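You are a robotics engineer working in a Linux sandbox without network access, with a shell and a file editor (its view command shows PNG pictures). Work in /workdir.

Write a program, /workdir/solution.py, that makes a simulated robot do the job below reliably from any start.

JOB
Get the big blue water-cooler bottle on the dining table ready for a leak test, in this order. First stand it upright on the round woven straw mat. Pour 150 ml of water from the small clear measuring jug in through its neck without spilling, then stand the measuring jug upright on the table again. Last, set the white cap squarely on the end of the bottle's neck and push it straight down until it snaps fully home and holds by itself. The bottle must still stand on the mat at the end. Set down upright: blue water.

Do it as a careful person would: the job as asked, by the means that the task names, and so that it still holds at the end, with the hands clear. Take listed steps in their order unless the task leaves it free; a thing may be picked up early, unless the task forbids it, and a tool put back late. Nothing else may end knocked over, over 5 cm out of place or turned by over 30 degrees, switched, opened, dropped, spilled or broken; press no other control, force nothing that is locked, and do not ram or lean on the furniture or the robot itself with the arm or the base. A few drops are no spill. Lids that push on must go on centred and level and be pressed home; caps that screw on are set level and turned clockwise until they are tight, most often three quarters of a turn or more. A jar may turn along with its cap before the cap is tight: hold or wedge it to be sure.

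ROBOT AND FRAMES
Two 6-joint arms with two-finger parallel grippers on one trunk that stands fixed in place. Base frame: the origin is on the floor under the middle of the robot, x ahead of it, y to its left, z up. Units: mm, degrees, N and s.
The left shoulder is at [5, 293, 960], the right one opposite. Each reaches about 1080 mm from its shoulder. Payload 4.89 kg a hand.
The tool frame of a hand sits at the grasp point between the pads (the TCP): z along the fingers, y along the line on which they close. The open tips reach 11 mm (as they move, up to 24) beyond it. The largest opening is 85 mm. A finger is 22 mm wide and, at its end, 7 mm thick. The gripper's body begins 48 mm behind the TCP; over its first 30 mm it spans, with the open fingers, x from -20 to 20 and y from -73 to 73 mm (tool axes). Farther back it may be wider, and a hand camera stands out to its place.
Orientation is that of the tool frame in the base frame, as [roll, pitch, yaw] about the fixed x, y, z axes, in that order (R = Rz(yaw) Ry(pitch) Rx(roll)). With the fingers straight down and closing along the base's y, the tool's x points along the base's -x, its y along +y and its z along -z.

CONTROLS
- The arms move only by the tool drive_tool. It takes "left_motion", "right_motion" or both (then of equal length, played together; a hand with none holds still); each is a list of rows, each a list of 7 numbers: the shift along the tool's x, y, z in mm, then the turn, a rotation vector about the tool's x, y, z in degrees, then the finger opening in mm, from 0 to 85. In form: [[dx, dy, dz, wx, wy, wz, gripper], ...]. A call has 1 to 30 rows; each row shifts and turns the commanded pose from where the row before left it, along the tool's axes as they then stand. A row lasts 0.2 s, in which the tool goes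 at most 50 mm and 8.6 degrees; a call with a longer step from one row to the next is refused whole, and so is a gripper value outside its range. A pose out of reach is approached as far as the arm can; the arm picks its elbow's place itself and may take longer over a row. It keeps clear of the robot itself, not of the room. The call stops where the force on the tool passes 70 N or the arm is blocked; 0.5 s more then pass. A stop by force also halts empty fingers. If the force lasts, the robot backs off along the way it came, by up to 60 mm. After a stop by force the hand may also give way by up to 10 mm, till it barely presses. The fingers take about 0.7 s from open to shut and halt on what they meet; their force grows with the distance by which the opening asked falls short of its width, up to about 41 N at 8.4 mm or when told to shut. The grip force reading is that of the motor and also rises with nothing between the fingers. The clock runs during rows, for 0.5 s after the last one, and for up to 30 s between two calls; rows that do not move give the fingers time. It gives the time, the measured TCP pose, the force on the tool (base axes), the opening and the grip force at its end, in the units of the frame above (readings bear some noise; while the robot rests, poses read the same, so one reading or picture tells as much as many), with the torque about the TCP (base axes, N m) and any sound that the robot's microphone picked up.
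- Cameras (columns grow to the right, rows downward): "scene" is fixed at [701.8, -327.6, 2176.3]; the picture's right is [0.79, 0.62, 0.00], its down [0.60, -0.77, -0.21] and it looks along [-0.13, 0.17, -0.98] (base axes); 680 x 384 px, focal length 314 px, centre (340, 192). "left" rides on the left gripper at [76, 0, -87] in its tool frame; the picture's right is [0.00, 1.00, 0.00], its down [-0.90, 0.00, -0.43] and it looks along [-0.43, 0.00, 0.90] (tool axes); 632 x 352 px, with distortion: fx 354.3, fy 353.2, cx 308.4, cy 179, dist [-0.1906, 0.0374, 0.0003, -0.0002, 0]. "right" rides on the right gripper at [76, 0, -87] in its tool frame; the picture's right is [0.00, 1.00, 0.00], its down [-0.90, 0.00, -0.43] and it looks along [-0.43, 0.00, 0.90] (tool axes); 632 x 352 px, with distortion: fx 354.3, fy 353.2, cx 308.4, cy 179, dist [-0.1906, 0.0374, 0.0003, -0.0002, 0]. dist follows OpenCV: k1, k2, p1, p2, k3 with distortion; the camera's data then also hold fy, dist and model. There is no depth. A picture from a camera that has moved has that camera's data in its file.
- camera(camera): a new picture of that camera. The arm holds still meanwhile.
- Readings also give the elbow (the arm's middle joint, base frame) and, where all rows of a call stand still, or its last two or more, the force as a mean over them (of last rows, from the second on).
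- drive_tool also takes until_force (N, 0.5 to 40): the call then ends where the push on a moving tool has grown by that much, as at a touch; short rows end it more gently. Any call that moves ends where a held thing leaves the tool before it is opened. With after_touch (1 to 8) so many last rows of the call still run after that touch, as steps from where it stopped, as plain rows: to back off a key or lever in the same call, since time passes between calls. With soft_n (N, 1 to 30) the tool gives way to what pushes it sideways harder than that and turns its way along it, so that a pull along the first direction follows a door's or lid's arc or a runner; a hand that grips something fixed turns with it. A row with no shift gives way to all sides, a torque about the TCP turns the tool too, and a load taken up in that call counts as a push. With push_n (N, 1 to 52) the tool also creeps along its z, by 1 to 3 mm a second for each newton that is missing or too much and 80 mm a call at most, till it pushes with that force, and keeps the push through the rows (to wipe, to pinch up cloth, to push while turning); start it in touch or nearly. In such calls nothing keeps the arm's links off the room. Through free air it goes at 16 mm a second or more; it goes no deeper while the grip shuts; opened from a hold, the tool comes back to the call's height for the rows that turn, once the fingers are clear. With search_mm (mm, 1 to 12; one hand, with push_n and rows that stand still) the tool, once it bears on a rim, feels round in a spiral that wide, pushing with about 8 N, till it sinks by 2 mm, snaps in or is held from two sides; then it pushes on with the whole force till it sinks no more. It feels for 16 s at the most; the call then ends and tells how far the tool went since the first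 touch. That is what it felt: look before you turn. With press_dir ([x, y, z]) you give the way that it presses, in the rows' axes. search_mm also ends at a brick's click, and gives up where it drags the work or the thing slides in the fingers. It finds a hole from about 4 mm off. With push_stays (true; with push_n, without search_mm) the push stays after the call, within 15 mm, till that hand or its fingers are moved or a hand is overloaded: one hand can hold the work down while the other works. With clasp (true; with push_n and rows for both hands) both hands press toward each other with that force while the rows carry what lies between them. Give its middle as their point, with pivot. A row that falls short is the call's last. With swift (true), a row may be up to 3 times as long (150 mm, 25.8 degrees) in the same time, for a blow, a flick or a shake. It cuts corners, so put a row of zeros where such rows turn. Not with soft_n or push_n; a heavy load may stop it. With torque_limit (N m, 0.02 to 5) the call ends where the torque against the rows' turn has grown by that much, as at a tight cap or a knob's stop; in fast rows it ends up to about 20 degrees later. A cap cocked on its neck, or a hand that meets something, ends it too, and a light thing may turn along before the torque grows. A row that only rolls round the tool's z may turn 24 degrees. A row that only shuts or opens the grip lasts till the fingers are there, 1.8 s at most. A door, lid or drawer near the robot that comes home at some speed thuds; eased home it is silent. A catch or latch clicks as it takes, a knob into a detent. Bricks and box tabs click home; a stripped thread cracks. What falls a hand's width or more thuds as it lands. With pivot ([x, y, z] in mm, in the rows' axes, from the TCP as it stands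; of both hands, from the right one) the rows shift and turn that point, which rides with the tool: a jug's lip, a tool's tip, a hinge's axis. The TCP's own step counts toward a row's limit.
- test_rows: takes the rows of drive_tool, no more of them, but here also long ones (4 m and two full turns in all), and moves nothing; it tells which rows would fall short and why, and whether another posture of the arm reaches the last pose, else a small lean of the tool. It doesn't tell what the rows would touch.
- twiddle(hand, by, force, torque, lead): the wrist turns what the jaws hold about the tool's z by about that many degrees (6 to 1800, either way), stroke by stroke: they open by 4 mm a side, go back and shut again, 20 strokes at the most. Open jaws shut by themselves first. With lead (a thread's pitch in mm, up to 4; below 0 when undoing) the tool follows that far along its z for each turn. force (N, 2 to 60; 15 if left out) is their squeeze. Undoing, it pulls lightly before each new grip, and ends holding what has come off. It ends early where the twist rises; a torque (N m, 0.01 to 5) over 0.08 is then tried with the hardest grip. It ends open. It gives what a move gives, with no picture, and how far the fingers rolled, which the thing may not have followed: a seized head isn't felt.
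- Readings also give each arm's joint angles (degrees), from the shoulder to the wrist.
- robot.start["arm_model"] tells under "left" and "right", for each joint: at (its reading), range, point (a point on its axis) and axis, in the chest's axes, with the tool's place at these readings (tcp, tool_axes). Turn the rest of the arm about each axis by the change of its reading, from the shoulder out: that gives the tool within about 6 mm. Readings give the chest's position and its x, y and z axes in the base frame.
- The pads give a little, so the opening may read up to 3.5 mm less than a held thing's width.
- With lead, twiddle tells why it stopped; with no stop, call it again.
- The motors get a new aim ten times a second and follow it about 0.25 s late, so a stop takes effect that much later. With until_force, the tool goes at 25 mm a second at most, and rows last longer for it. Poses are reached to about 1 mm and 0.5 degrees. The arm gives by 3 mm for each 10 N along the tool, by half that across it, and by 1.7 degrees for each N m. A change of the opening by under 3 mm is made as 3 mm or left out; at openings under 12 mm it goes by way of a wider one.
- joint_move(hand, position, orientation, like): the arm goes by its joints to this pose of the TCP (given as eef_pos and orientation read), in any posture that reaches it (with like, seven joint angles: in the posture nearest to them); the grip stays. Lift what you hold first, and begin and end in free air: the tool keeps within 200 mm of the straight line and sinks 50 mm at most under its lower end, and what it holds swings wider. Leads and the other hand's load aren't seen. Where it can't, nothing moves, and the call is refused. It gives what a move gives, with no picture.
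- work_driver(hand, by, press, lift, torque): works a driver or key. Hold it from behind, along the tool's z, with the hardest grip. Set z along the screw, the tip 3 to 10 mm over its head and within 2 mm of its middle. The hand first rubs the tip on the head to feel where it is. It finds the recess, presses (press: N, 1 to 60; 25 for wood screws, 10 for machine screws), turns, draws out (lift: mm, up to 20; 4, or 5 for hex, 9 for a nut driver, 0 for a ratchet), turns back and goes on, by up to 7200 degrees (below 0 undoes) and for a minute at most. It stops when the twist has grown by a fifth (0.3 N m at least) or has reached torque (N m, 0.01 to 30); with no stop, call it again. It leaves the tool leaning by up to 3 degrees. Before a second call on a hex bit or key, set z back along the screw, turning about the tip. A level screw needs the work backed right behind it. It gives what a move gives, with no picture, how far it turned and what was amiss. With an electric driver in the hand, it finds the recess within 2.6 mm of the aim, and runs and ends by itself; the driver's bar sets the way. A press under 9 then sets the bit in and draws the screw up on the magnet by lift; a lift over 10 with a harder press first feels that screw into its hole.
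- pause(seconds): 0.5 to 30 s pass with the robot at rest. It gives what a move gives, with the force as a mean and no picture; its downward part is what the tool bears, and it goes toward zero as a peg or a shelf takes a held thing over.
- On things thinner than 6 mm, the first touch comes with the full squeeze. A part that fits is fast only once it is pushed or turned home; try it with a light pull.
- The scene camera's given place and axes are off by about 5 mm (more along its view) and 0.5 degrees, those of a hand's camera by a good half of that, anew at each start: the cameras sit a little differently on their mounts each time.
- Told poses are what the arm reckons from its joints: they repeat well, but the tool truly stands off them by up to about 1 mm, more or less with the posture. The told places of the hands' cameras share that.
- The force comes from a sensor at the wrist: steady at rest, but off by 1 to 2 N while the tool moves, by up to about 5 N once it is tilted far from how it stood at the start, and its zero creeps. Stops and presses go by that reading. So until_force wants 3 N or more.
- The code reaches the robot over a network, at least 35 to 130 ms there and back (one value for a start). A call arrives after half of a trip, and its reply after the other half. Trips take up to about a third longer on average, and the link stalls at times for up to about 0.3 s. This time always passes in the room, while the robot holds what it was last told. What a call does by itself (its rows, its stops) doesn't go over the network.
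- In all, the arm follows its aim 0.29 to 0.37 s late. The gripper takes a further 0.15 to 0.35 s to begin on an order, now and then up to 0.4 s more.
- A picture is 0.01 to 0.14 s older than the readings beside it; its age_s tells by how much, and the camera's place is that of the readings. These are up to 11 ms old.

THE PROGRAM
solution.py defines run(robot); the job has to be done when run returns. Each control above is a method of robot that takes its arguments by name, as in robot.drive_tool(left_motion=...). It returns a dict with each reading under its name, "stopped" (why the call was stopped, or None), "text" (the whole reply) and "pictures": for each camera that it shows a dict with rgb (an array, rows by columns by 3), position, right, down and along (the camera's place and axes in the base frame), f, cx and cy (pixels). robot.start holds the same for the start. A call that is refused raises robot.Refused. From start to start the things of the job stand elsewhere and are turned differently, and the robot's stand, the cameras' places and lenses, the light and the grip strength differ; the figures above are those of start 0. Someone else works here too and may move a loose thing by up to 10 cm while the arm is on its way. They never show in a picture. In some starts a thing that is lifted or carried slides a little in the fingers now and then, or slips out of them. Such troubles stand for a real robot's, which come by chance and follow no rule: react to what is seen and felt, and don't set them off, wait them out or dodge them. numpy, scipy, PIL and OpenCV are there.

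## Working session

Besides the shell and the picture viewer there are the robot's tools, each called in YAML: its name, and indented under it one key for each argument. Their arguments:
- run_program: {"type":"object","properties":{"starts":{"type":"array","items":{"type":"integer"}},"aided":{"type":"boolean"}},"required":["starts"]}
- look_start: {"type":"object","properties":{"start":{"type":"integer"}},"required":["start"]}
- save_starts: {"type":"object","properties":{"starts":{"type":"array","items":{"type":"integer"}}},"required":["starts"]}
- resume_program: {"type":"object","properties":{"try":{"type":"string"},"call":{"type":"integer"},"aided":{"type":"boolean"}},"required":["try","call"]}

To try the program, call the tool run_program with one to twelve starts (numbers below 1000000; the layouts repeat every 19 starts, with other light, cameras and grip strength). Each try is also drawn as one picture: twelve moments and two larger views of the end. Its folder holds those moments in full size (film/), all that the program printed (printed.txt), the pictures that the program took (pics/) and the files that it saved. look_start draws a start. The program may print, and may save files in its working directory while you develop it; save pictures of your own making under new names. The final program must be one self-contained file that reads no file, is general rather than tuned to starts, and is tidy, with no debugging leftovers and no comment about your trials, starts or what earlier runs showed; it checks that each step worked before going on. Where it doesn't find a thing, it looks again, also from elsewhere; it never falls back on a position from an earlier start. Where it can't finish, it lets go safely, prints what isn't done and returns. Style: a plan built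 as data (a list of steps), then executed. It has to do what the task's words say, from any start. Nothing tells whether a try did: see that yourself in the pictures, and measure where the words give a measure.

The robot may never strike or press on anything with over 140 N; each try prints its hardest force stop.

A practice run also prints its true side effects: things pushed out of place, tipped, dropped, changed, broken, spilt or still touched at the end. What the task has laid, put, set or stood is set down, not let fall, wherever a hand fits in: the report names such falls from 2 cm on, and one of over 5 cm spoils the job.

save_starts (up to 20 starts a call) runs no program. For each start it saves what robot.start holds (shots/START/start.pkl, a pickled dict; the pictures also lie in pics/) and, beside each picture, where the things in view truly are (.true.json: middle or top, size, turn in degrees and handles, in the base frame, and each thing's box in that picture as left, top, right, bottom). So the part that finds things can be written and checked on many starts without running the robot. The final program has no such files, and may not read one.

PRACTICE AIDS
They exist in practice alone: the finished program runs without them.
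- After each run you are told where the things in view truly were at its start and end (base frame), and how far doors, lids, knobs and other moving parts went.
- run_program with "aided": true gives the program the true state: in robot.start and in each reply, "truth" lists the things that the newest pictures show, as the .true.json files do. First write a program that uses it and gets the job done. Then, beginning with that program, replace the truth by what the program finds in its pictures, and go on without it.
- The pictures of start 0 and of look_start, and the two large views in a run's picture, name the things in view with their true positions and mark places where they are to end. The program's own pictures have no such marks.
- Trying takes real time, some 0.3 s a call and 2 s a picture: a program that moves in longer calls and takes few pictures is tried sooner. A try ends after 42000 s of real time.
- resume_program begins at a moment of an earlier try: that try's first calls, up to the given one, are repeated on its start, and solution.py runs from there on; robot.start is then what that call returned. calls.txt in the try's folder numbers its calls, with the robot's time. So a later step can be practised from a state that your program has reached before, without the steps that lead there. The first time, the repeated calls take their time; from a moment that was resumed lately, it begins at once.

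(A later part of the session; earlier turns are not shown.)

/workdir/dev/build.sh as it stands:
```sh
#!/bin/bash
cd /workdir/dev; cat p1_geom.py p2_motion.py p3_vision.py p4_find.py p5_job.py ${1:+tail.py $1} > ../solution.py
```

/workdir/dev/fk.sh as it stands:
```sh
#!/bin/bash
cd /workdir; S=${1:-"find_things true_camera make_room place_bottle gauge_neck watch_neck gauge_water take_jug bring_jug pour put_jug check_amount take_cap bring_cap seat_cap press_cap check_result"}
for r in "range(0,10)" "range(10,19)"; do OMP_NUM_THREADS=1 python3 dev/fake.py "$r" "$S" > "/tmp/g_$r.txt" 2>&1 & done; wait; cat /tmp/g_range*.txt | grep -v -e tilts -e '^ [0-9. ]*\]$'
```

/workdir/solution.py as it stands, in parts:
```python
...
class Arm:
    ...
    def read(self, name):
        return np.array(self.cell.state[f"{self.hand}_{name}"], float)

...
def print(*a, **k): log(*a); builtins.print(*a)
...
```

```bash
cd /workdir/dev; ./build.sh; awk 'length>125{print FILENAME": "FNR": "length}' p*.py; python3 -m pyflakes ../solution.py 2>&1 | head; python3 - <<'EOF'
import re,ast
s=open('/workdir/solution.py').read(); t=ast.parse(s)
names=[n.name for n in ast.walk(t) if isinstance(n,(ast.FunctionDef,ast.ClassDef))]+[x.id for n in t.body if isinstance(n,ast.Assign) for x in ast.walk(n.targets[0]) if isinstance(x,ast.Name)]
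print([n for n in names if len(re.findall(r'\b'+n+r'\b',s))<2], len(s.splitlines()))
EOF
grep -n -i -E "debug|trial|start [0-9]|todo" ../solution.py; sed -n '/^# -* the cap/,/^def bring_cap/p' p5_job.py; ./fk.sh | cut -c1-150 | grep -c TROUBLE; ./build.sh e14.py
```

```text
p5_job.py: 407: 126
python3.13: No module named pyflakes
['run'] 1666
# ---------------------------------------------------------------- the cap

CAP_GRIP_HEIGHT = 24.0
# How far the cap slides down over the neck; how far shut fingers reach beyond the TCP, and their width.
CAP_DEPTH, FINGERTIPS, FINGER_WIDTH = 28.0, 24.0, 22.0
# How readily the arm gives along the tool's axes; a push that allows for it has no sideways part.
GIVE = (0.5, 0.5, 1.0)
# How clearances are reckoned with the fingers round the cap on the table.
AT_CAP = dict(load=NO_LOAD, opening=OPENINGS["cap"], floor=GRASP_FLOOR)


def cap_grasps(foot, axis, leeway):
    """Paths in to the cap and up with it; the closed end is the better one to take."""
    if abs(axis[2]) < 0.5:
        middle, off = foot + UP * CAP_RADIUS, CAP_GRIP_HEIGHT - CAP_HEIGHT / 2
        tools = [(pose(middle + end * off, aim(bearing(-end), down, flip=True)), rank + (down - 55) / 150)
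                 for rank, end in enumerate((axis, -axis)) for down in (55, 65)]
    else:
        height, dips = CAP_GRIP_HEIGHT, [(45, False), (58, False)]
        if axis[2] < 0:
            height, dips = CAP_GRIP_HEIGHT + 5, [(35, False), (25, False), (55, True), (65, True)]
        tools = [(pose(foot + UP * height, aim(yaw, *dip)), abs(yaw) / 300 + rank / 11.5)
                 for yaw in range(-leeway, leeway + 1, 15) for rank, dip in enumerate(dips)]
    return [(np.array([backed(tool, 65), tool, moved(tool, UP * 90)]), penalty) for tool, penalty in tools]


def seek_cap(cell):
    """Find the cap that has left the fingers (on the neck, below the hand or anywhere), and see how it lies."""
    if cell.cap_axis is None and cell.lookout is not None and cap_is_on(cell):
        raise Trouble("it has slid down over the neck", press_cap)
    if cell.cap_axis is None and not cell.see(cell.left.view(), "cap"):
        cell.survey("cap")
    cell.home_in(cell.left, "cap", lambda: views_of(cell.place["cap"] + UP * CAP_HEIGHT, 0, (90, 70, 55), 215))


def by_closed_end(arm):
    return arm.grip[2, 2] < 0


def take_cap(cell):
    """Pick the cap up by its closed end; if only its open end can be taken, first lay it down another way."""
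    arm = cell.left
    if cell.fallen("cap"):
        seek_cap(cell)
    for _ in range(3):
        path = cell.reach_for(arm, "cap", lambda: cap_grasps(cell.place["cap"], cell.cap_axis, 180), cell.see_cap)
        arm.feel_along(path[:2])
        across, ahead = arm.tool[:3, 1:3].T
        frame = cap_frame(cell.place["cap"], unit(cell.cap_axis - across * (cell.cap_axis @ across)), ahead)
        if cell.fallen("cap"):
            cell.place["cap"] = cell.cap_home
        arm.grasp("cap", frame)
        arm.shift(UP * 90, 150)
        arm.check_hold()
        if by_closed_end(arm):
            return
        put_cap(cell)
    raise Trouble("the cap cannot be taken by its closed end")


def cap_held_at(cell, foot, yaw):
    """The left tool's pose that holds the cap level with its foot at this point."""
    return pose(foot, turn(UP, yaw)) @ np.linalg.inv(cell.left.grip)


def way_down(arm, frame):
    """The path that puts the held cap down in this frame and leaves it."""
    tool = frame @ np.linalg.inv(arm.grip)
    return np.array([moved(tool, UP * 90), tool, backed(tool, 65)])


def turning_place(cell):
    """The frame in which the cap, held by its open end, can be laid down and then taken by the closed one."""
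    arm, posts = cell.left, cell.posts()
    for foot in bare_spots(cell, cell.first_view, "cap", 65):
        for axis in heading(np.arange(0, 360, 30)):
            frame = cap_frame(foot, axis, -UP)
            if all(arm.rate(path, posts, 40.0, **AT_CAP) > 0.9
                   for path in (way_down(arm, frame), cap_grasps(foot, axis, 0)[0][0])):
                return frame
    raise Trouble("there is no place to turn the cap over")


def put_cap(cell):
    """Stand the cap at its place, or lay it on its side if it is held by its open end."""
    arm, upright = cell.left, by_closed_end(cell.left)
    frames = ([cap_frame(cell.place["cap"], UP, ahead) for ahead in heading(np.arange(-105, 106, 15))]
              if upright else [turning_place(cell)])
    path = arm.best([(way_down(arm, frame), 0) for frame in frames], cell.posts(), **AT_CAP)
    if path is None:
        raise Trouble("the cap's place is out of reach")
    frame = path[1] @ arm.grip
    arm.travel(path[0], cell.posts())
    arm.check_hold()
    arm.set_down(frame[2, 3])
    cell.note_cap((at(apply(frame, UP * CAP_HEIGHT / 2), TABLE), frame[:3, 2]))
    if upright:
        cell.cap_home = None
    arm.release(65)


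def bring_cap(cell):
19
```

run_program:
  starts: [127,120,126,135,138,29,152,153,155,156,165,168]
  aided: true

```text
start 127: the program ran to its end; ended at 236 s after 94 calls; force stops 0; side effects: none; picture: runs/056_start127/film.png
truly, at the start (base frame, mm): five-gallon water jug middle [678.0, -230.0, 994.0], turned -154.0 degrees; woven place mat middle [542.0, 144.0, 757.0], turned -24.0 degrees; measuring jug middle [774.0, 430.0, 818.0], turned -167.0 degrees; dining table top [650.0, 50.0, 755.0], turned 90.0 degrees
truly, at the end (base frame, mm): five-gallon water jug middle [545.0, 148.0, 998.0], turned -157.0 degrees; woven place mat middle [542.0, 144.0, 757.0], turned -24.0 degrees; measuring jug middle [771.0, 425.0, 818.0], turned -165.0 degrees; dining table top [650.0, 50.0, 755.0], turned 90.0 degrees; water jug cap middle [545.0, 148.0, 1224.0], turned 134.0 degrees
About 152 ml have been poured.
The bottle stands on the mat, filled and capped.

start 120: the program ran to its end; ended at 201 s after 79 calls; force stops 0; side effects: none; picture: runs/056_start120/film.png
truly, at the start (base frame, mm): five-gallon water jug middle [568.0, -312.0, 994.0], turned 94.0 degrees; woven place mat middle [766.0, 38.0, 757.0], turned -27.0 degrees; measuring jug middle [535.0, 363.0, 818.0], turned 128.0 degrees; dining table top [650.0, 100.0, 755.0], turned 90.0 degrees
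truly, at the end (base frame, mm): five-gallon water jug middle [770.0, 41.0, 998.0], turned 94.0 degrees; woven place mat middle [766.0, 38.0, 757.0], turned -27.0 degrees; measuring jug middle [538.0, 364.0, 818.0], turned 132.0 degrees; water jug cap middle [770.0, 41.0, 1224.0], turned 90.0 degrees
About 151 ml have been poured.
The bottle stands on the mat, filled and capped.

start 126: the program ran to its end; ended at 193 s after 78 calls; force stops 0; side effects: none; picture: runs/056_start126/film.png
truly, at the start (base frame, mm): five-gallon water jug middle [721.0, -367.0, 994.0], turned 85.0 degrees; woven place mat middle [551.0, 124.0, 757.0], turned 102.0 degrees; measuring jug middle [756.0, 503.0, 818.0], turned 133.0 degrees; dining table top [650.0, 50.0, 755.0], turned 90.0 degrees
truly, at the end (base frame, mm): five-gallon water jug middle [556.0, 124.0, 998.0], turned 84.0 degrees; woven place mat middle [551.0, 124.0, 757.0], turned 102.0 degrees; measuring jug middle [759.0, 505.0, 818.0], turned 137.0 degrees; dining table top [650.0, 50.0, 755.0], turned 90.0 degrees; water jug cap middle [556.0, 124.0, 1224.0], turned 89.0 degrees
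About 151 ml have been poured.
The bottle stands on the mat, filled and capped.

start 135: the program ran to its end; ended at 192 s after 78 calls; force stops 0; side effects: none; picture: runs/056_start135/film.png
truly, at the start (base frame, mm): five-gallon water jug middle [555.0, -233.0, 994.0], turned 92.0 degrees; woven place mat middle [541.0, 72.0, 757.0], turned -36.0 degrees; measuring jug middle [522.0, 363.0, 818.0], turned 49.0 degrees; dining table top [650.0, 100.0, 755.0], turned 90.0 degrees
truly, at the end (base frame, mm): five-gallon water jug middle [534.0, 65.0, 998.0], turned 95.0 degrees; woven place mat middle [541.0, 72.0, 757.0], turned -36.0 degrees; measuring jug middle [526.0, 362.0, 818.0], turned 49.0 degrees; dining table top [650.0, 100.0, 755.0], turned 90.0 degrees; water jug cap middle [534.0, 65.0, 1224.0], turned 76.0 degrees
About 150 ml have been poured.
The bottle stands on the mat, filled and capped.

start 138: the program ran to its end; ended at 290 s after 116 calls; force stops 0; side effects: none; picture: runs/056_start138/film.png
truly, at the start (base frame, mm): five-gallon water jug middle [657.0, -197.0, 994.0], turned -18.0 degrees; woven place mat middle [559.0, 181.0, 757.0], turned -142.0 degrees; measuring jug middle [735.0, 410.0, 818.0], turned -5.0 degrees; dining table top [650.0, 50.0, 755.0], turned 90.0 degrees
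truly, at the end (base frame, mm): five-gallon water jug middle [554.0, 180.0, 998.0], turned -17.0 degrees; woven place mat middle [559.0, 181.0, 757.0], turned -142.0 degrees; measuring jug middle [731.0, 404.0, 818.0], turned -40.0 degrees; dining table top [650.0, 50.0, 755.0], turned 90.0 degrees; water jug cap middle [554.0, 180.0, 1224.0], turned -48.0 degrees
Could not take the jug: the jug is not where its handle was seen.
About 151 ml have been poured.
The bottle stands on the mat, filled and capped.

start 29: the program ran to its end; ended at 195 s after 80 calls; force stops 0; side effects: none; picture: runs/056_start29/film.png
truly, at the start (base frame, mm): five-gallon water jug middle [668.0, -297.0, 994.0], turned 64.0 degrees; woven place mat middle [541.0, 53.0, 757.0], turned -106.0 degrees; measuring jug middle [812.0, 549.0, 818.0], turned -22.0 degrees; dining table top [650.0, 50.0, 755.0], turned 90.0 degrees
truly, at the end (base frame, mm): five-gallon water jug middle [538.0, 58.0, 998.0], turned 64.0 degrees; woven place mat middle [541.0, 53.0, 757.0], turned -106.0 degrees; measuring jug middle [810.0, 547.0, 818.0], turned -18.0 degrees; dining table top [650.0, 50.0, 755.0], turned 90.0 degrees; water jug cap middle [538.0, 58.0, 1224.0], turned 74.0 degrees
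About 149 ml have been poured.
The bottle stands on the mat, filled and capped.

start 152: the program ran to its end; ended at 207 s after 84 calls; force stops 0; side effects: none; picture: runs/056_start152/film.png
truly, at the start (base frame, mm): five-gallon water jug middle [666.0, -368.0, 994.0], turned -11.0 degrees; woven place mat middle [595.0, 107.0, 757.0], turned -166.0 degrees; measuring jug middle [739.0, 502.0, 818.0], turned 59.0 degrees; dining table top [650.0, 50.0, 755.0], turned 90.0 degrees
truly, at the end (base frame, mm): five-gallon water jug middle [593.0, 107.0, 998.0], turned -12.0 degrees; woven place mat middle [595.0, 107.0, 757.0], turned -166.0 degrees; measuring jug middle [742.0, 499.0, 818.0], turned 64.0 degrees; dining table top [650.0, 50.0, 755.0], turned 90.0 degrees; water jug cap middle [593.0, 107.0, 1224.0], turned 89.0 degrees
About 150 ml have been poured.
The bottle stands on the mat, filled and capped.

start 153: the program ran to its end; ended at 238 s after 94 calls; force stops 0; side effects: none; picture: runs/056_start153/film.png
truly, at the start (base frame, mm): five-gallon water jug middle [624.0, -378.0, 994.0], turned -91.0 degrees; woven place mat middle [543.0, 124.0, 757.0], turned 121.0 degrees; measuring jug middle [713.0, 481.0, 818.0], turned 114.0 degrees; dining table top [650.0, 0.0, 755.0], turned 90.0 degrees
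truly, at the end (base frame, mm): five-gallon water jug middle [551.0, 127.0, 998.0], turned -92.0 degrees; woven place mat middle [543.0, 124.0, 757.0], turned 121.0 degrees; measuring jug middle [716.0, 481.0, 818.0], turned 115.0 degrees; dining table top [650.0, 0.0, 755.0], turned 90.0 degrees; water jug cap middle [551.0, 127.0, 1224.0], turned 89.0 degrees
About 148 ml have been poured.
The bottle stands on the mat, filled and capped.

start 155: the program ran to its end; ended at 234 s after 92 calls; force stops 0; side effects: none; picture: runs/056_start155/film.png
truly, at the start (base frame, mm): five-gallon water jug middle [664.0, -179.0, 994.0], turned -104.0 degrees; woven place mat middle [641.0, 235.0, 757.0], turned 76.0 degrees; measuring jug middle [535.0, 507.0, 818.0], turned -118.0 degrees; dining table top [650.0, 50.0, 755.0], turned 90.0 degrees
truly, at the end (base frame, mm): five-gallon water jug middle [645.0, 232.0, 998.0], turned -103.0 degrees; woven place mat middle [641.0, 235.0, 757.0], turned 76.0 degrees; measuring jug middle [536.0, 504.0, 818.0], turned -122.0 degrees; dining table top [650.0, 50.0, 755.0], turned 90.0 degrees; water jug cap middle [645.0, 232.0, 1224.0], turned 91.0 degrees
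About 150 ml have been poured.
The bottle stands on the mat, filled and capped.

start 156: the program ran to its end; ended at 237 s after 91 calls; force stops 0; side effects: none; picture: runs/056_start156/film.png
truly, at the start (base frame, mm): five-gallon water jug middle [544.0, -150.0, 994.0], turned 172.0 degrees; woven place mat middle [575.0, 194.0, 757.0], turned -23.0 degrees; measuring jug middle [487.0, 460.0, 818.0], turned -137.0 degrees; dining table top [650.0, 50.0, 755.0], turned 90.0 degrees
truly, at the end (base frame, mm): five-gallon water jug middle [572.0, 205.0, 998.0], turned 173.0 degrees; woven place mat middle [575.0, 194.0, 757.0], turned -23.0 degrees; measuring jug middle [489.0, 460.0, 818.0], turned -139.0 degrees; dining table top [650.0, 50.0, 755.0], turned 90.0 degrees; water jug cap middle [572.0, 205.0, 1224.0], turned 73.0 degrees
About 149 ml have been poured.
The bottle stands on the mat, filled and capped.

start 165: the program ran to its end; ended at 233 s after 92 calls; force stops 0; side effects: none; picture: runs/056_start165/film.png
truly, at the start (base frame, mm): five-gallon water jug middle [678.0, -230.0, 994.0], turned -154.0 degrees; woven place mat middle [542.0, 144.0, 757.0], turned -24.0 degrees; measuring jug middle [774.0, 431.0, 818.0], turned -167.0 degrees; dining table top [650.0, 50.0, 755.0], turned 90.0 degrees
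truly, at the end (base frame, mm): five-gallon water jug middle [546.0, 146.0, 998.0], turned -154.0 degrees; woven place mat middle [542.0, 144.0, 757.0], turned -24.0 degrees; measuring jug middle [775.0, 427.0, 818.0], turned -171.0 degrees; dining table top [650.0, 50.0, 755.0], turned 90.0 degrees; water jug cap middle [546.0, 146.0, 1224.0], turned 134.0 degrees
About 152 ml have been poured.
The bottle stands on the mat, filled and capped.

start 168: the program ran to its end; ended at 256 s after 103 calls; force stops 0; side effects: none; picture: runs/056_start168/film.png
truly, at the start (base frame, mm): five-gallon water jug middle [658.0, -212.0, 994.0], turned 131.0 degrees; woven place mat middle [589.0, 256.0, 757.0], turned -115.0 degrees; measuring jug middle [853.0, 454.0, 818.0], turned 39.0 degrees; dining table top [700.0, 50.0, 755.0], turned 90.0 degrees
truly, at the end (base frame, mm): five-gallon water jug middle [592.0, 255.0, 998.0], turned 132.0 degrees; woven place mat middle [589.0, 256.0, 757.0], turned -115.0 degrees; measuring jug middle [863.0, 447.0, 818.0], turned 48.0 degrees; dining table top [700.0, 50.0, 755.0], turned 90.0 degrees; water jug cap middle [592.0, 255.0, 1224.0], turned 57.0 degrees
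Could not take the jug: the left arm was stopped: stopped in row 8 (left hand): the held thing left the tool; the commanded pose is now the measured one.
About 149 ml have been poured.
The bottle stands on the mat, filled and capped.
```

```bash
cd /workdir/dev; cat build.sh; sed -n 395,415p p5_job.py; awk 'length>120{print FILENAME": "FNR": "length}' p1_geom.py p2_motion.py p3_vision.py p4_find.py p5_job.py; nproc; uptime
```

```text
#!/bin/bash
cd /workdir/dev; cat p1_geom.py p2_motion.py p3_vision.py p4_find.py p5_job.py ${1:+tail.py $1} > ../solution.py
    arm.shift(UP * 130, 110)
    arm.check_hold()


def put_jug(cell):
    """Stand the jug upright at its place, turned much as it was."""
    arm, posts = cell.left, cell.posts()
    if arm.held[2, 2] < 0.95:
        passed = np.linalg.norm((cell.way_in - arm.tool)[:, :3, 3], axis=1).argmin()
        arm.follow(cell.way_in[passed::-1], 220, 38)
    stands = [(jug_frame(cell.place["jug"], cell.lip + off) @ np.linalg.inv(arm.grip), abs(off) / 200)
              for off in range(-180, 180, 15)]
    path = arm.best([(np.array([moved(tool, UP * 130), tool]), penalty) for tool, penalty in stands], posts, floor=TABLE - 70)
    if path is None:
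        raise Trouble("the jug's place is out of reach")
    arm.travel(path[0], posts, 220, 40)
    arm.check_hold()
    arm.set_down(TABLE)
    cell.handle += bearing(arm.held[:3, 0]) - cell.lip
    arm.release(70)

p2_motion.py: 65: 121
p4_find.py: 230: 121
p5_job.py: 103: 125
p5_job.py: 159: 121
p5_job.py: 176: 121
p5_job.py: 184: 123
p5_job.py: 302: 121
p5_job.py: 407: 126
p5_job.py: 468: 123
2
 06:47:47 up 1 day,  7:52,  0 users,  load average: 0.00, 0.00, 0.00
```

```bash
cd /workdir/dev; cat p5_job.py | head -420
```

```text
# ---------------------------------------------------------------- the work place

# Each standing thing as a stack of upright posts: radius and height.
POSTS = {"bottle": [(BOTTLE_RADIUS, 352), (103, 385), (38, 420), (NECK_RADIUS + 1, BOTTLE_HEIGHT + 1)],
         "jug": [(RIM_RADIUS + 1, JUG_HEIGHT)], "cap": [(CAP_RADIUS, CAP_HEIGHT)], "mat": []}
# The floor for clearances where the fingers have to come close to the table.
GRASP_FLOOR = TABLE - 22


class Cell:
    """The robot and what it knows about the things on the table."""

    def __init__(self, robot):
        self.robot, self.state = robot, dict(robot.start)
        self.arms = self.left, self.right = [Arm(self, hand) for hand in HANDS]
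        self.first_view = Picture(robot.start["pictures"]["scene"])
        self.place = {}                         # the foot of each thing
        self.handle = self.lip = None           # headings of the jug's handle, and of its lip when it was taken
        self.water = None                       # the middle of the water's surface in the jug
        self.volume = self.rest = None          # ml in the jug, and ml that are to stay in it
        self.pour_yaw = self.way_in = None      # the heading of the pour, and the left tool's path to it
        self.lookout = self.backdrop = None     # the right tool's pose beside the neck, and its empty view
        self.cap_axis = UP                      # toward the cap's closed end; None while the cap is lost
        self.cap_home = None                    # where the cap is to be put down after a fall
        self.snapped = False

    def note(self, reply):
        self.state.update(reply)
        self.snapped |= any(line.startswith("heard") and "snap" in line for line in reply["text"].splitlines())
        return reply

    @property
    def neck(self):
        """The middle of the end of the bottle's neck."""
        return self.place["bottle"] + UP * BOTTLE_HEIGHT

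    def scene(self):
        return Picture(self.robot.camera(camera="scene")["pictures"]["scene"])

    def posts(self, **instead):
        """The standing things as upright posts; a thing may be put elsewhere, or left out with None."""
        held = {arm.holds: None for arm in self.arms}
        posts = []
        for name, foot in {**self.place, **held, **instead}.items():
            if foot is not None:
                posts += [(foot, radius, foot[2] + top) for radius, top in POSTS[name]]
                if name == "jug":
                    grip = foot if self.handle is None else foot + heading(self.handle) * 70
                    posts.append((grip, 90 if self.handle is None else 18, TABLE + BAR_HEIGHT + 6))
        return posts

    def overviews(self):
        """Pictures of the whole table: the scene camera's, again with the arms aside, then the hands' own."""
        if not self.place:
            yield self.scene()
        for arm in self.arms:
            arm.park(self.posts())
            yield self.scene()
        for arm, y in ((self.left, 400), (self.right, -250), (self.left, 100)):
            arm.travel(viewpoint([720, y, TABLE], 0, 80, 720), self.posts())
            yield arm.view()
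            arm.park(self.posts())

    def survey(self, *names):
        """Find things anywhere on the table."""
        missing = list(names)
        for picture in self.overviews():
            for name in list(missing):
                others = self.posts(**dict.fromkeys(missing)) if name in ("cap", "jug") else ()
                reach = np.add(TABLE_REACH, (0, 80 * self.fallen(name)))
                if self.locate(picture, name, at(TABLE_MIDDLE, TABLE), reach, others):
                    missing.remove(name)
            if not missing:
                return
        raise Trouble(f"the {' and the '.join(missing)} cannot be seen")

    def fallen(self, name):
        return name == "cap" and self.cap_home is not None

    def locate(self, picture, name, near, reach, posts):
        """Update a thing's place from a picture; tell whether it was seen."""
        if self.fallen(name):
            return self.note_cap(find_fallen_cap(picture, near, reach, posts))
        foot, _ = find(picture, name, near, reach, posts)
        if foot is not None:
            self.place[name] = foot
        return foot is not None

    def note_cap(self, found):
        if found:
            self.place["cap"], self.cap_axis = found
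        return bool(found)

    def see(self, picture, name):
        """As `locate`, with a hand camera, near where the thing was."""
        return self.locate(picture, name, self.place[name], 125, ())

    def see_cap(self, picture, name):
        """As `see`, from where the fingers go in to take the cap."""
        lying = abs(self.cap_axis[2]) < 0.5
        return lying and self.note_cap(follow_lying_cap(picture, self.place[name], self.cap_axis)) or self.see(picture, name)

    def see_jug(self, picture, name):
        """As `see`, from above, with the surface of the jug's water and the heading of its handle."""
        self.water = find_water(picture, self.place[name], 125)
        if self.water is not None:
            self.place[name] = at(self.water, TABLE)
        elif not self.see(picture, name):
            return False
        handle = find_handle(picture, self.place[name])
        if handle is not None:
            self.handle = handle
        return handle is not None

    def home_in(self, arm, name, choices, see=None, instead=None, **how):
        """Go to the start of the best of `choices()` and look, until the thing stands where that path expects it.

        Returns the picture, and the path shifted to where the thing was last seen.
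        """
        for attempt in range(6):
            path = arm.best(choices(), self.posts(**(instead or {})), **how)
            if path is None:
                raise Trouble(f"the {name} is out of the {arm.hand} hand's reach")
            expected, axis = self.place[name], self.cap_axis
            arm.travel(path[0], self.posts())
            picture = arm.view()
            if not (see or self.see)(picture, name):
                arm.shun()
                if attempt % 2:
                    self.survey(name)
            elif gap(expected, self.place[name]) < 30 and (name != "cap" or axis @ self.cap_axis > 0.99):
                return picture, np.array([moved(tool, self.place[name] - expected) for tool in path])
        raise Trouble(f"the {name} was not seen clearly")

    def reach_for(self, arm, name, choices, see=None):
        """Bring the open fingers up to a thing; returns the path that was chosen for taking it."""
        arm.opening = OPENINGS[name]
        return self.home_in(arm, name, choices, see, instead={name: None}, floor=GRASP_FLOOR)[1]


def views_of(target, yaw, downs, distance, leeway=180, flips=(False,)):
    """One-pose paths that look at a point: the nearer to this heading and to the first of the dips, the better."""
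    return [(viewpoint(target, yaw + off, down, distance, flip)[None], abs(off) / leeway / 3 + rank / 6)
            for rank, down in enumerate(downs) for off in np.linspace(-leeway, leeway, 13) for flip in flips]


# ---------------------------------------------------------------- getting ready

def find_things(cell):
    cell.survey("bottle", "mat", "cap", "jug")


def true_camera(cell):
    """Look at the cap from three sides to learn how the left hand's camera sits on its mount."""
    arm, pictures, caps = cell.left, [], []
    for yaw, downs in ((85, (62, 80, 100, 118)), (0, (90, 70, 110)), (-85, (62, 80, 100))):
        picture, _ = cell.home_in(arm, "cap", lambda: views_of(cell.place["cap"] + UP * CAP_HEIGHT, yaw, downs, 215, 36))
        pictures.append(picture)
        caps.append(cell.place["cap"])
    found, misfit = true_mount(pictures, caps)
    if misfit > 2.0:
        raise Trouble("the views of the cap do not agree")
    arm.mount, cell.place["cap"] = found[:6], at(found[6:8], TABLE)


def ease_of_taking(cell, name, foot):
    """How well a thing at this place stays clear of the bottle, and can be taken once that is on the mat."""
    way = np.linspace(cell.place["bottle"], cell.place["mat"], 40)
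    own = cell.posts(**{**dict.fromkeys(cell.place), name: foot})
    if min(gap(xy, centre) - radius for xy, radius, _ in own for centre in way) < BOTTLE_RADIUS + 15:
        return 0.0
    choices, margin = (cap_grasps(foot, UP, 105), 55.0) if name == "cap" else (jug_grasps(foot, cell.handle), 30.0)
    posts = cell.posts(**{name: None, "bottle": cell.place["mat"]})
    return max(cell.left.rate(path, posts, margin, opening=OPENINGS[name], alone=True, floor=0.0) for path, _ in choices)


def bare_spots(cell, picture, name, size):
    """Spots of bare table top with room for a thing of this radius, the nearest to its place first."""
    places = spots(cell.place[name][:2], 450, 30, TABLE)
    places = places[bare_wood(picture, places, size) & (np.abs(places[:, :2] - TABLE_MIDDLE) < TABLE_REACH).all(1)]
    others = cell.posts(**{name: None}) + [(cell.place["mat"], MAT_RADIUS + 50, np.inf)]
    return sorted(places[room_around(places + UP * size, size, others) >= 0], key=lambda spot: gap(spot, cell.place[name]))


def free_place(cell, name, size):
    """The nearest bare spot from which a thing of this radius is easily taken."""
    cell.left.park(cell.posts())
    for place in bare_spots(cell, cell.scene(), name, size):
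        if ease_of_taking(cell, name, place) > 0.9:
            return place
    raise Trouble(f"there is no free place for the {name}")


def make_room(cell):
    """Shift the cap and the jug if the bottle would strike them, or keep the hand from them."""
    look_into_jug(cell)
    watch_mat(cell)
    for name, take, put, size, least in (("cap", take_cap, put_cap, 60, 0.7), ("jug", take_jug, put_jug, 100, 0.38)):
        if cell.fallen(name) or ease_of_taking(cell, name, cell.place[name]) < least:
            spot = free_place(cell, name, size)
            take(cell)
            cell.place[name] = spot
            put(cell)


# ---------------------------------------------------------------- the bottle

NECK_GRIP_HEIGHT, CARRY_HEIGHT = BOTTLE_HEIGHT - 25, 32.0
# How far off the mat's middle the bottle may stand.
ON_MAT = 18.0


def watch_mat(cell):
    """Put the left camera where it sees the mat, also while the bottle comes down on it."""
    cell.home_in(cell.left, "mat", lambda: views_of(cell.place["mat"], -80, [52], 640, 60, (False, True)),
                 instead={"bottle": cell.place["mat"]}, enough=90.0)


def bottle_ways(bottle, mat):
    """Paths for the right hand: in to the neck, over to the mat, and out again."""
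    ways = []
    for yaw, swing in itertools.product(range(10, 110, 10), range(-15, 61, 15)):
        start = pose(bottle + UP * NECK_GRIP_HEIGHT, aim(yaw, 40))
        end = pose(mat + UP * (NECK_GRIP_HEIGHT + MAT_HEIGHT), aim(yaw + swing, 40))
        ways.append((np.array([backed(start, 110), *between(start, end, 4), backed(end, 110)]), abs(swing) / 400))
    return ways


def place_bottle(cell):
    """Carry the bottle by its neck, just above the table, and stand it on the middle of the mat."""
    arm, planned = cell.right, cell.place["mat"]
    watch_mat(cell)
    path = cell.reach_for(arm, "bottle", lambda: bottle_ways(cell.place["bottle"], cell.place["mat"]))
    arm.feel_along(path[:2])
    arm.grasp("bottle", pose(cell.place["bottle"]))
    unladen = arm.read("ft_force")[2]
    arm.shift(UP * CARRY_HEIGHT, 45)
    for _ in range(7):
        arm.check_hold()
        if unladen - arm.read("ft_force")[2] < 3:
            raise Trouble("the bottle does not hang in the fingers")
        cell.see(cell.left.view(), "mat")
        if gap(cell.place["mat"], planned) > 30:
            raise Trouble("the mat is not where it was", make_room)
        if gap(arm.tool[:3, 3], cell.place["mat"]) < 6:
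            put_bottle(cell, TABLE + MAT_HEIGHT)
            cell.see(cell.left.view(), "mat")
            return
        arm.creep([pose(cell.place["mat"] + UP * (NECK_GRIP_HEIGHT + CARRY_HEIGHT), path[-1, :3, :3])], 5.0)
    raise Trouble("something is in the bottle's way", make_room)


def put_bottle(cell, height=TABLE):
    arm = cell.right
    arm.set_down(height)
    cell.place["bottle"] = at(arm.held[:3, 3], height)
    arm.release(110)


def off_mat(cell):
    return gap(cell.place["bottle"], cell.place["mat"]) > ON_MAT


def gauge_neck(cell):
    """Measure the neck from two sides with the left camera; the bottle must stand upright on the mat."""
    cell.right.park(cell.posts())
    arm, foot = cell.left, at(cell.place["bottle"], TABLE + MAT_HEIGHT)
    along = bearing(foot - arm.kin.base)
    pictures, tools = [], []
    for yaw in (along - 80, along):
        path = arm.best(views_of(foot + UP * (BOTTLE_HEIGHT - 20), yaw, [18], 225, 24, (True, False)), cell.posts())
        if path is None:
            raise Trouble("the neck cannot be seen from two sides")
        arm.travel(path[0], cell.posts())
        pictures.append(arm.view())
        tools.append(arm.tool)
    foot = find_neck(pictures, foot)
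    if foot is None:
        arm.shunned += tools
        cell.survey("bottle")
        raise Trouble("the neck is not seen over the mat")
    cell.place["bottle"] = foot
    if off_mat(cell):
        raise Trouble("the bottle does not stand on the middle of the mat")


def watch_neck(cell):
    """Choose the heading of the pour, and put the right camera where it sees that from the side."""
    arm, foot = cell.right, cell.place["bottle"]
    toward = bearing(cell.left.kin.base - foot)

    def merit(off):
        sweep = np.array([tipped(cell.neck, toward + off, tilt) for tilt in (50, 65, 88)])
        rates = [cell.left.rate(sweep @ jug_grip(side), cell.posts(), 10.0, opening=5, alone=True) for side in (-1, 1)]
        return min(rates) - abs(off) / 150

    cell.pour_yaw = toward + max(range(-30, 31, 10), key=merit)
    middle = cell.neck + UP * 45 - heading(cell.pour_yaw) * 25
    path = arm.best([view for flip, lift in ((False, -35), (True, 35))
                     for view in views_of(middle + UP * lift, cell.pour_yaw - 90, [14], 320, 18, (flip,))], cell.posts())
    if path is None:
        raise Trouble("the right hand cannot watch the neck")
    arm.mount = np.zeros(6)
    arm.travel(path[0], cell.posts())
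    picture = arm.view()
    offset = neck_offset(picture, foot)
    if offset is None or np.abs(offset / [14, 14, 2.5]).max() > 1:
        arm.shun()
        raise Trouble("the neck is not where it was measured")
    arm.mount[:3] = -picture.axes @ (picture.axes[0] * offset[0] + UP * offset[1])
    cell.lookout, cell.backdrop = path[0], picture


def side_view(cell):
    """The right camera's picture from beside the neck."""
    arm = cell.right
    if np.linalg.norm((arm.tool - cell.lookout)[:3, 3]) > 10:
        arm.travel(cell.lookout, cell.posts())
    return arm.view()


def neck_view(cell):
    """A side view, which must show the neck where it was measured."""
    picture = side_view(cell)
    offset = neck_offset(picture, cell.place["bottle"])
    if offset is None or np.abs(offset[:2]).max() > 2.0:
        raise Trouble("the neck is not where it was measured", gauge_neck)
    return picture


# ---------------------------------------------------------------- the jug

PINCH_RADIUS, PINCH_HEIGHT = 42.5, 107.0


def jug_frame(foot, lip):
    """A standing jug's frame: x points to the part of the rim that serves as its lip."""
    return pose(foot, turn(UP, lip))


def jug_grip(side, lean=0.0):
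    """The tool's pose in that frame: fingers down astride the wall opposite the lip, the camera to one side."""
    return pose([-PINCH_RADIUS, 0, PINCH_HEIGHT], turn([1, 0, 0], lean) @ aim(90 * side, 90))


def jug_grasps(foot, handle, toward=None):
    """Paths down to the wall beside the handle and up again, best with the lip toward a heading."""
    grasps = []
    for off, side, lean in itertools.product((-110, -80, -50, 50, 80, 110), (-1, 1), (0, -18, 18)):
        lip = handle + 180 + off
        tool = jug_frame(foot, lip) @ jug_grip(side, lean)
        penalty = abs(lean) / 50 + abs(off) / 500 + (0 if toward is None else abs(wrap(lip - toward)) / 500)
        grasps.append((np.array([backed(tool, 70), tool, moved(tool, UP * 130)]), penalty))
    return grasps


def look_into_jug(cell):
    arm = cell.left
    arm.opening = 85.0
    return cell.home_in(arm, "jug", lambda: views_of(cell.place["jug"] + UP * JUG_HEIGHT, 0, (90, 84), 250),
                        cell.see_jug)[0]


def gauge_water(cell):
    """Measure the water in the standing jug, from above and at a slant."""
    arm = cell.left
    above = look_into_jug(cell)
    path = None if cell.water is None else arm.best(
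        views_of(cell.water + UP * 15, cell.handle + 90, (45, 55, 65), 215), cell.posts())
    if path is None:
        arm.shun()
        raise Trouble("the water in the jug cannot be seen from two sides")
    arm.travel(path[0], cell.posts())
    water, share = fit([(picture, "teal", water_outline) for picture in (above, arm.view())], cell.water, 30, (9, 4, 2))
    if share < 0.55:
        arm.shun()
        raise Trouble("the views of the water do not agree")
    cell.volume = volume_under(water[2] - TABLE)
    if cell.rest is None and cell.volume < POUR_ML:
        raise Trouble("there is too little water in the jug")


def take_jug(cell):
    """Pinch the jug's wall: held so, it cannot swing in the fingers as it would on its handle."""
    arm, stood = cell.left, cell.place["jug"]
    path = cell.reach_for(arm, "jug", lambda: jug_grasps(cell.place["jug"], cell.handle, cell.pour_yaw))
    if gap(cell.place["jug"], stood) > 15:
        arm.shun()
        raise Trouble("the jug is not where its handle was seen")
    arm.feel_along(path[:2])
    cell.lip = bearing(cell.place["jug"] - arm.tool[:3, 3])
    arm.grasp("jug", jug_frame(cell.place["jug"], cell.lip))
    arm.shift(UP * 130, 110)
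    arm.check_hold()


def put_jug(cell):
    """Stand the jug upright at its place, turned much as it was."""
    arm, posts = cell.left, cell.posts()
    if arm.held[2, 2] < 0.95:
        passed = np.linalg.norm((cell.way_in - arm.tool)[:, :3, 3], axis=1).argmin()
        arm.follow(cell.way_in[passed::-1], 220, 38)
    stands = [(jug_frame(cell.place["jug"], cell.lip + off) @ np.linalg.inv(arm.grip), abs(off) / 200)
              for off in range(-180, 180, 15)]
    path = arm.best([(np.array([moved(tool, UP * 130), tool]), penalty) for tool, penalty in stands], posts, floor=TABLE - 70)
    if path is None:
        raise Trouble("the jug's place is out of reach")
    arm.travel(path[0], posts, 220, 40)
    arm.check_hold()
    arm.set_down(TABLE)
    cell.handle += bearing(arm.held[:3, 0]) - cell.lip
    arm.release(70)


# ---------------------------------------------------------------- pouring

LIP = np.array([RIM_RADIUS, 0, JUG_HEIGHT])
# A flow (ml/s) that neither dribbles nor spreads wider than the neck, and the water's height over the lip at it.
```

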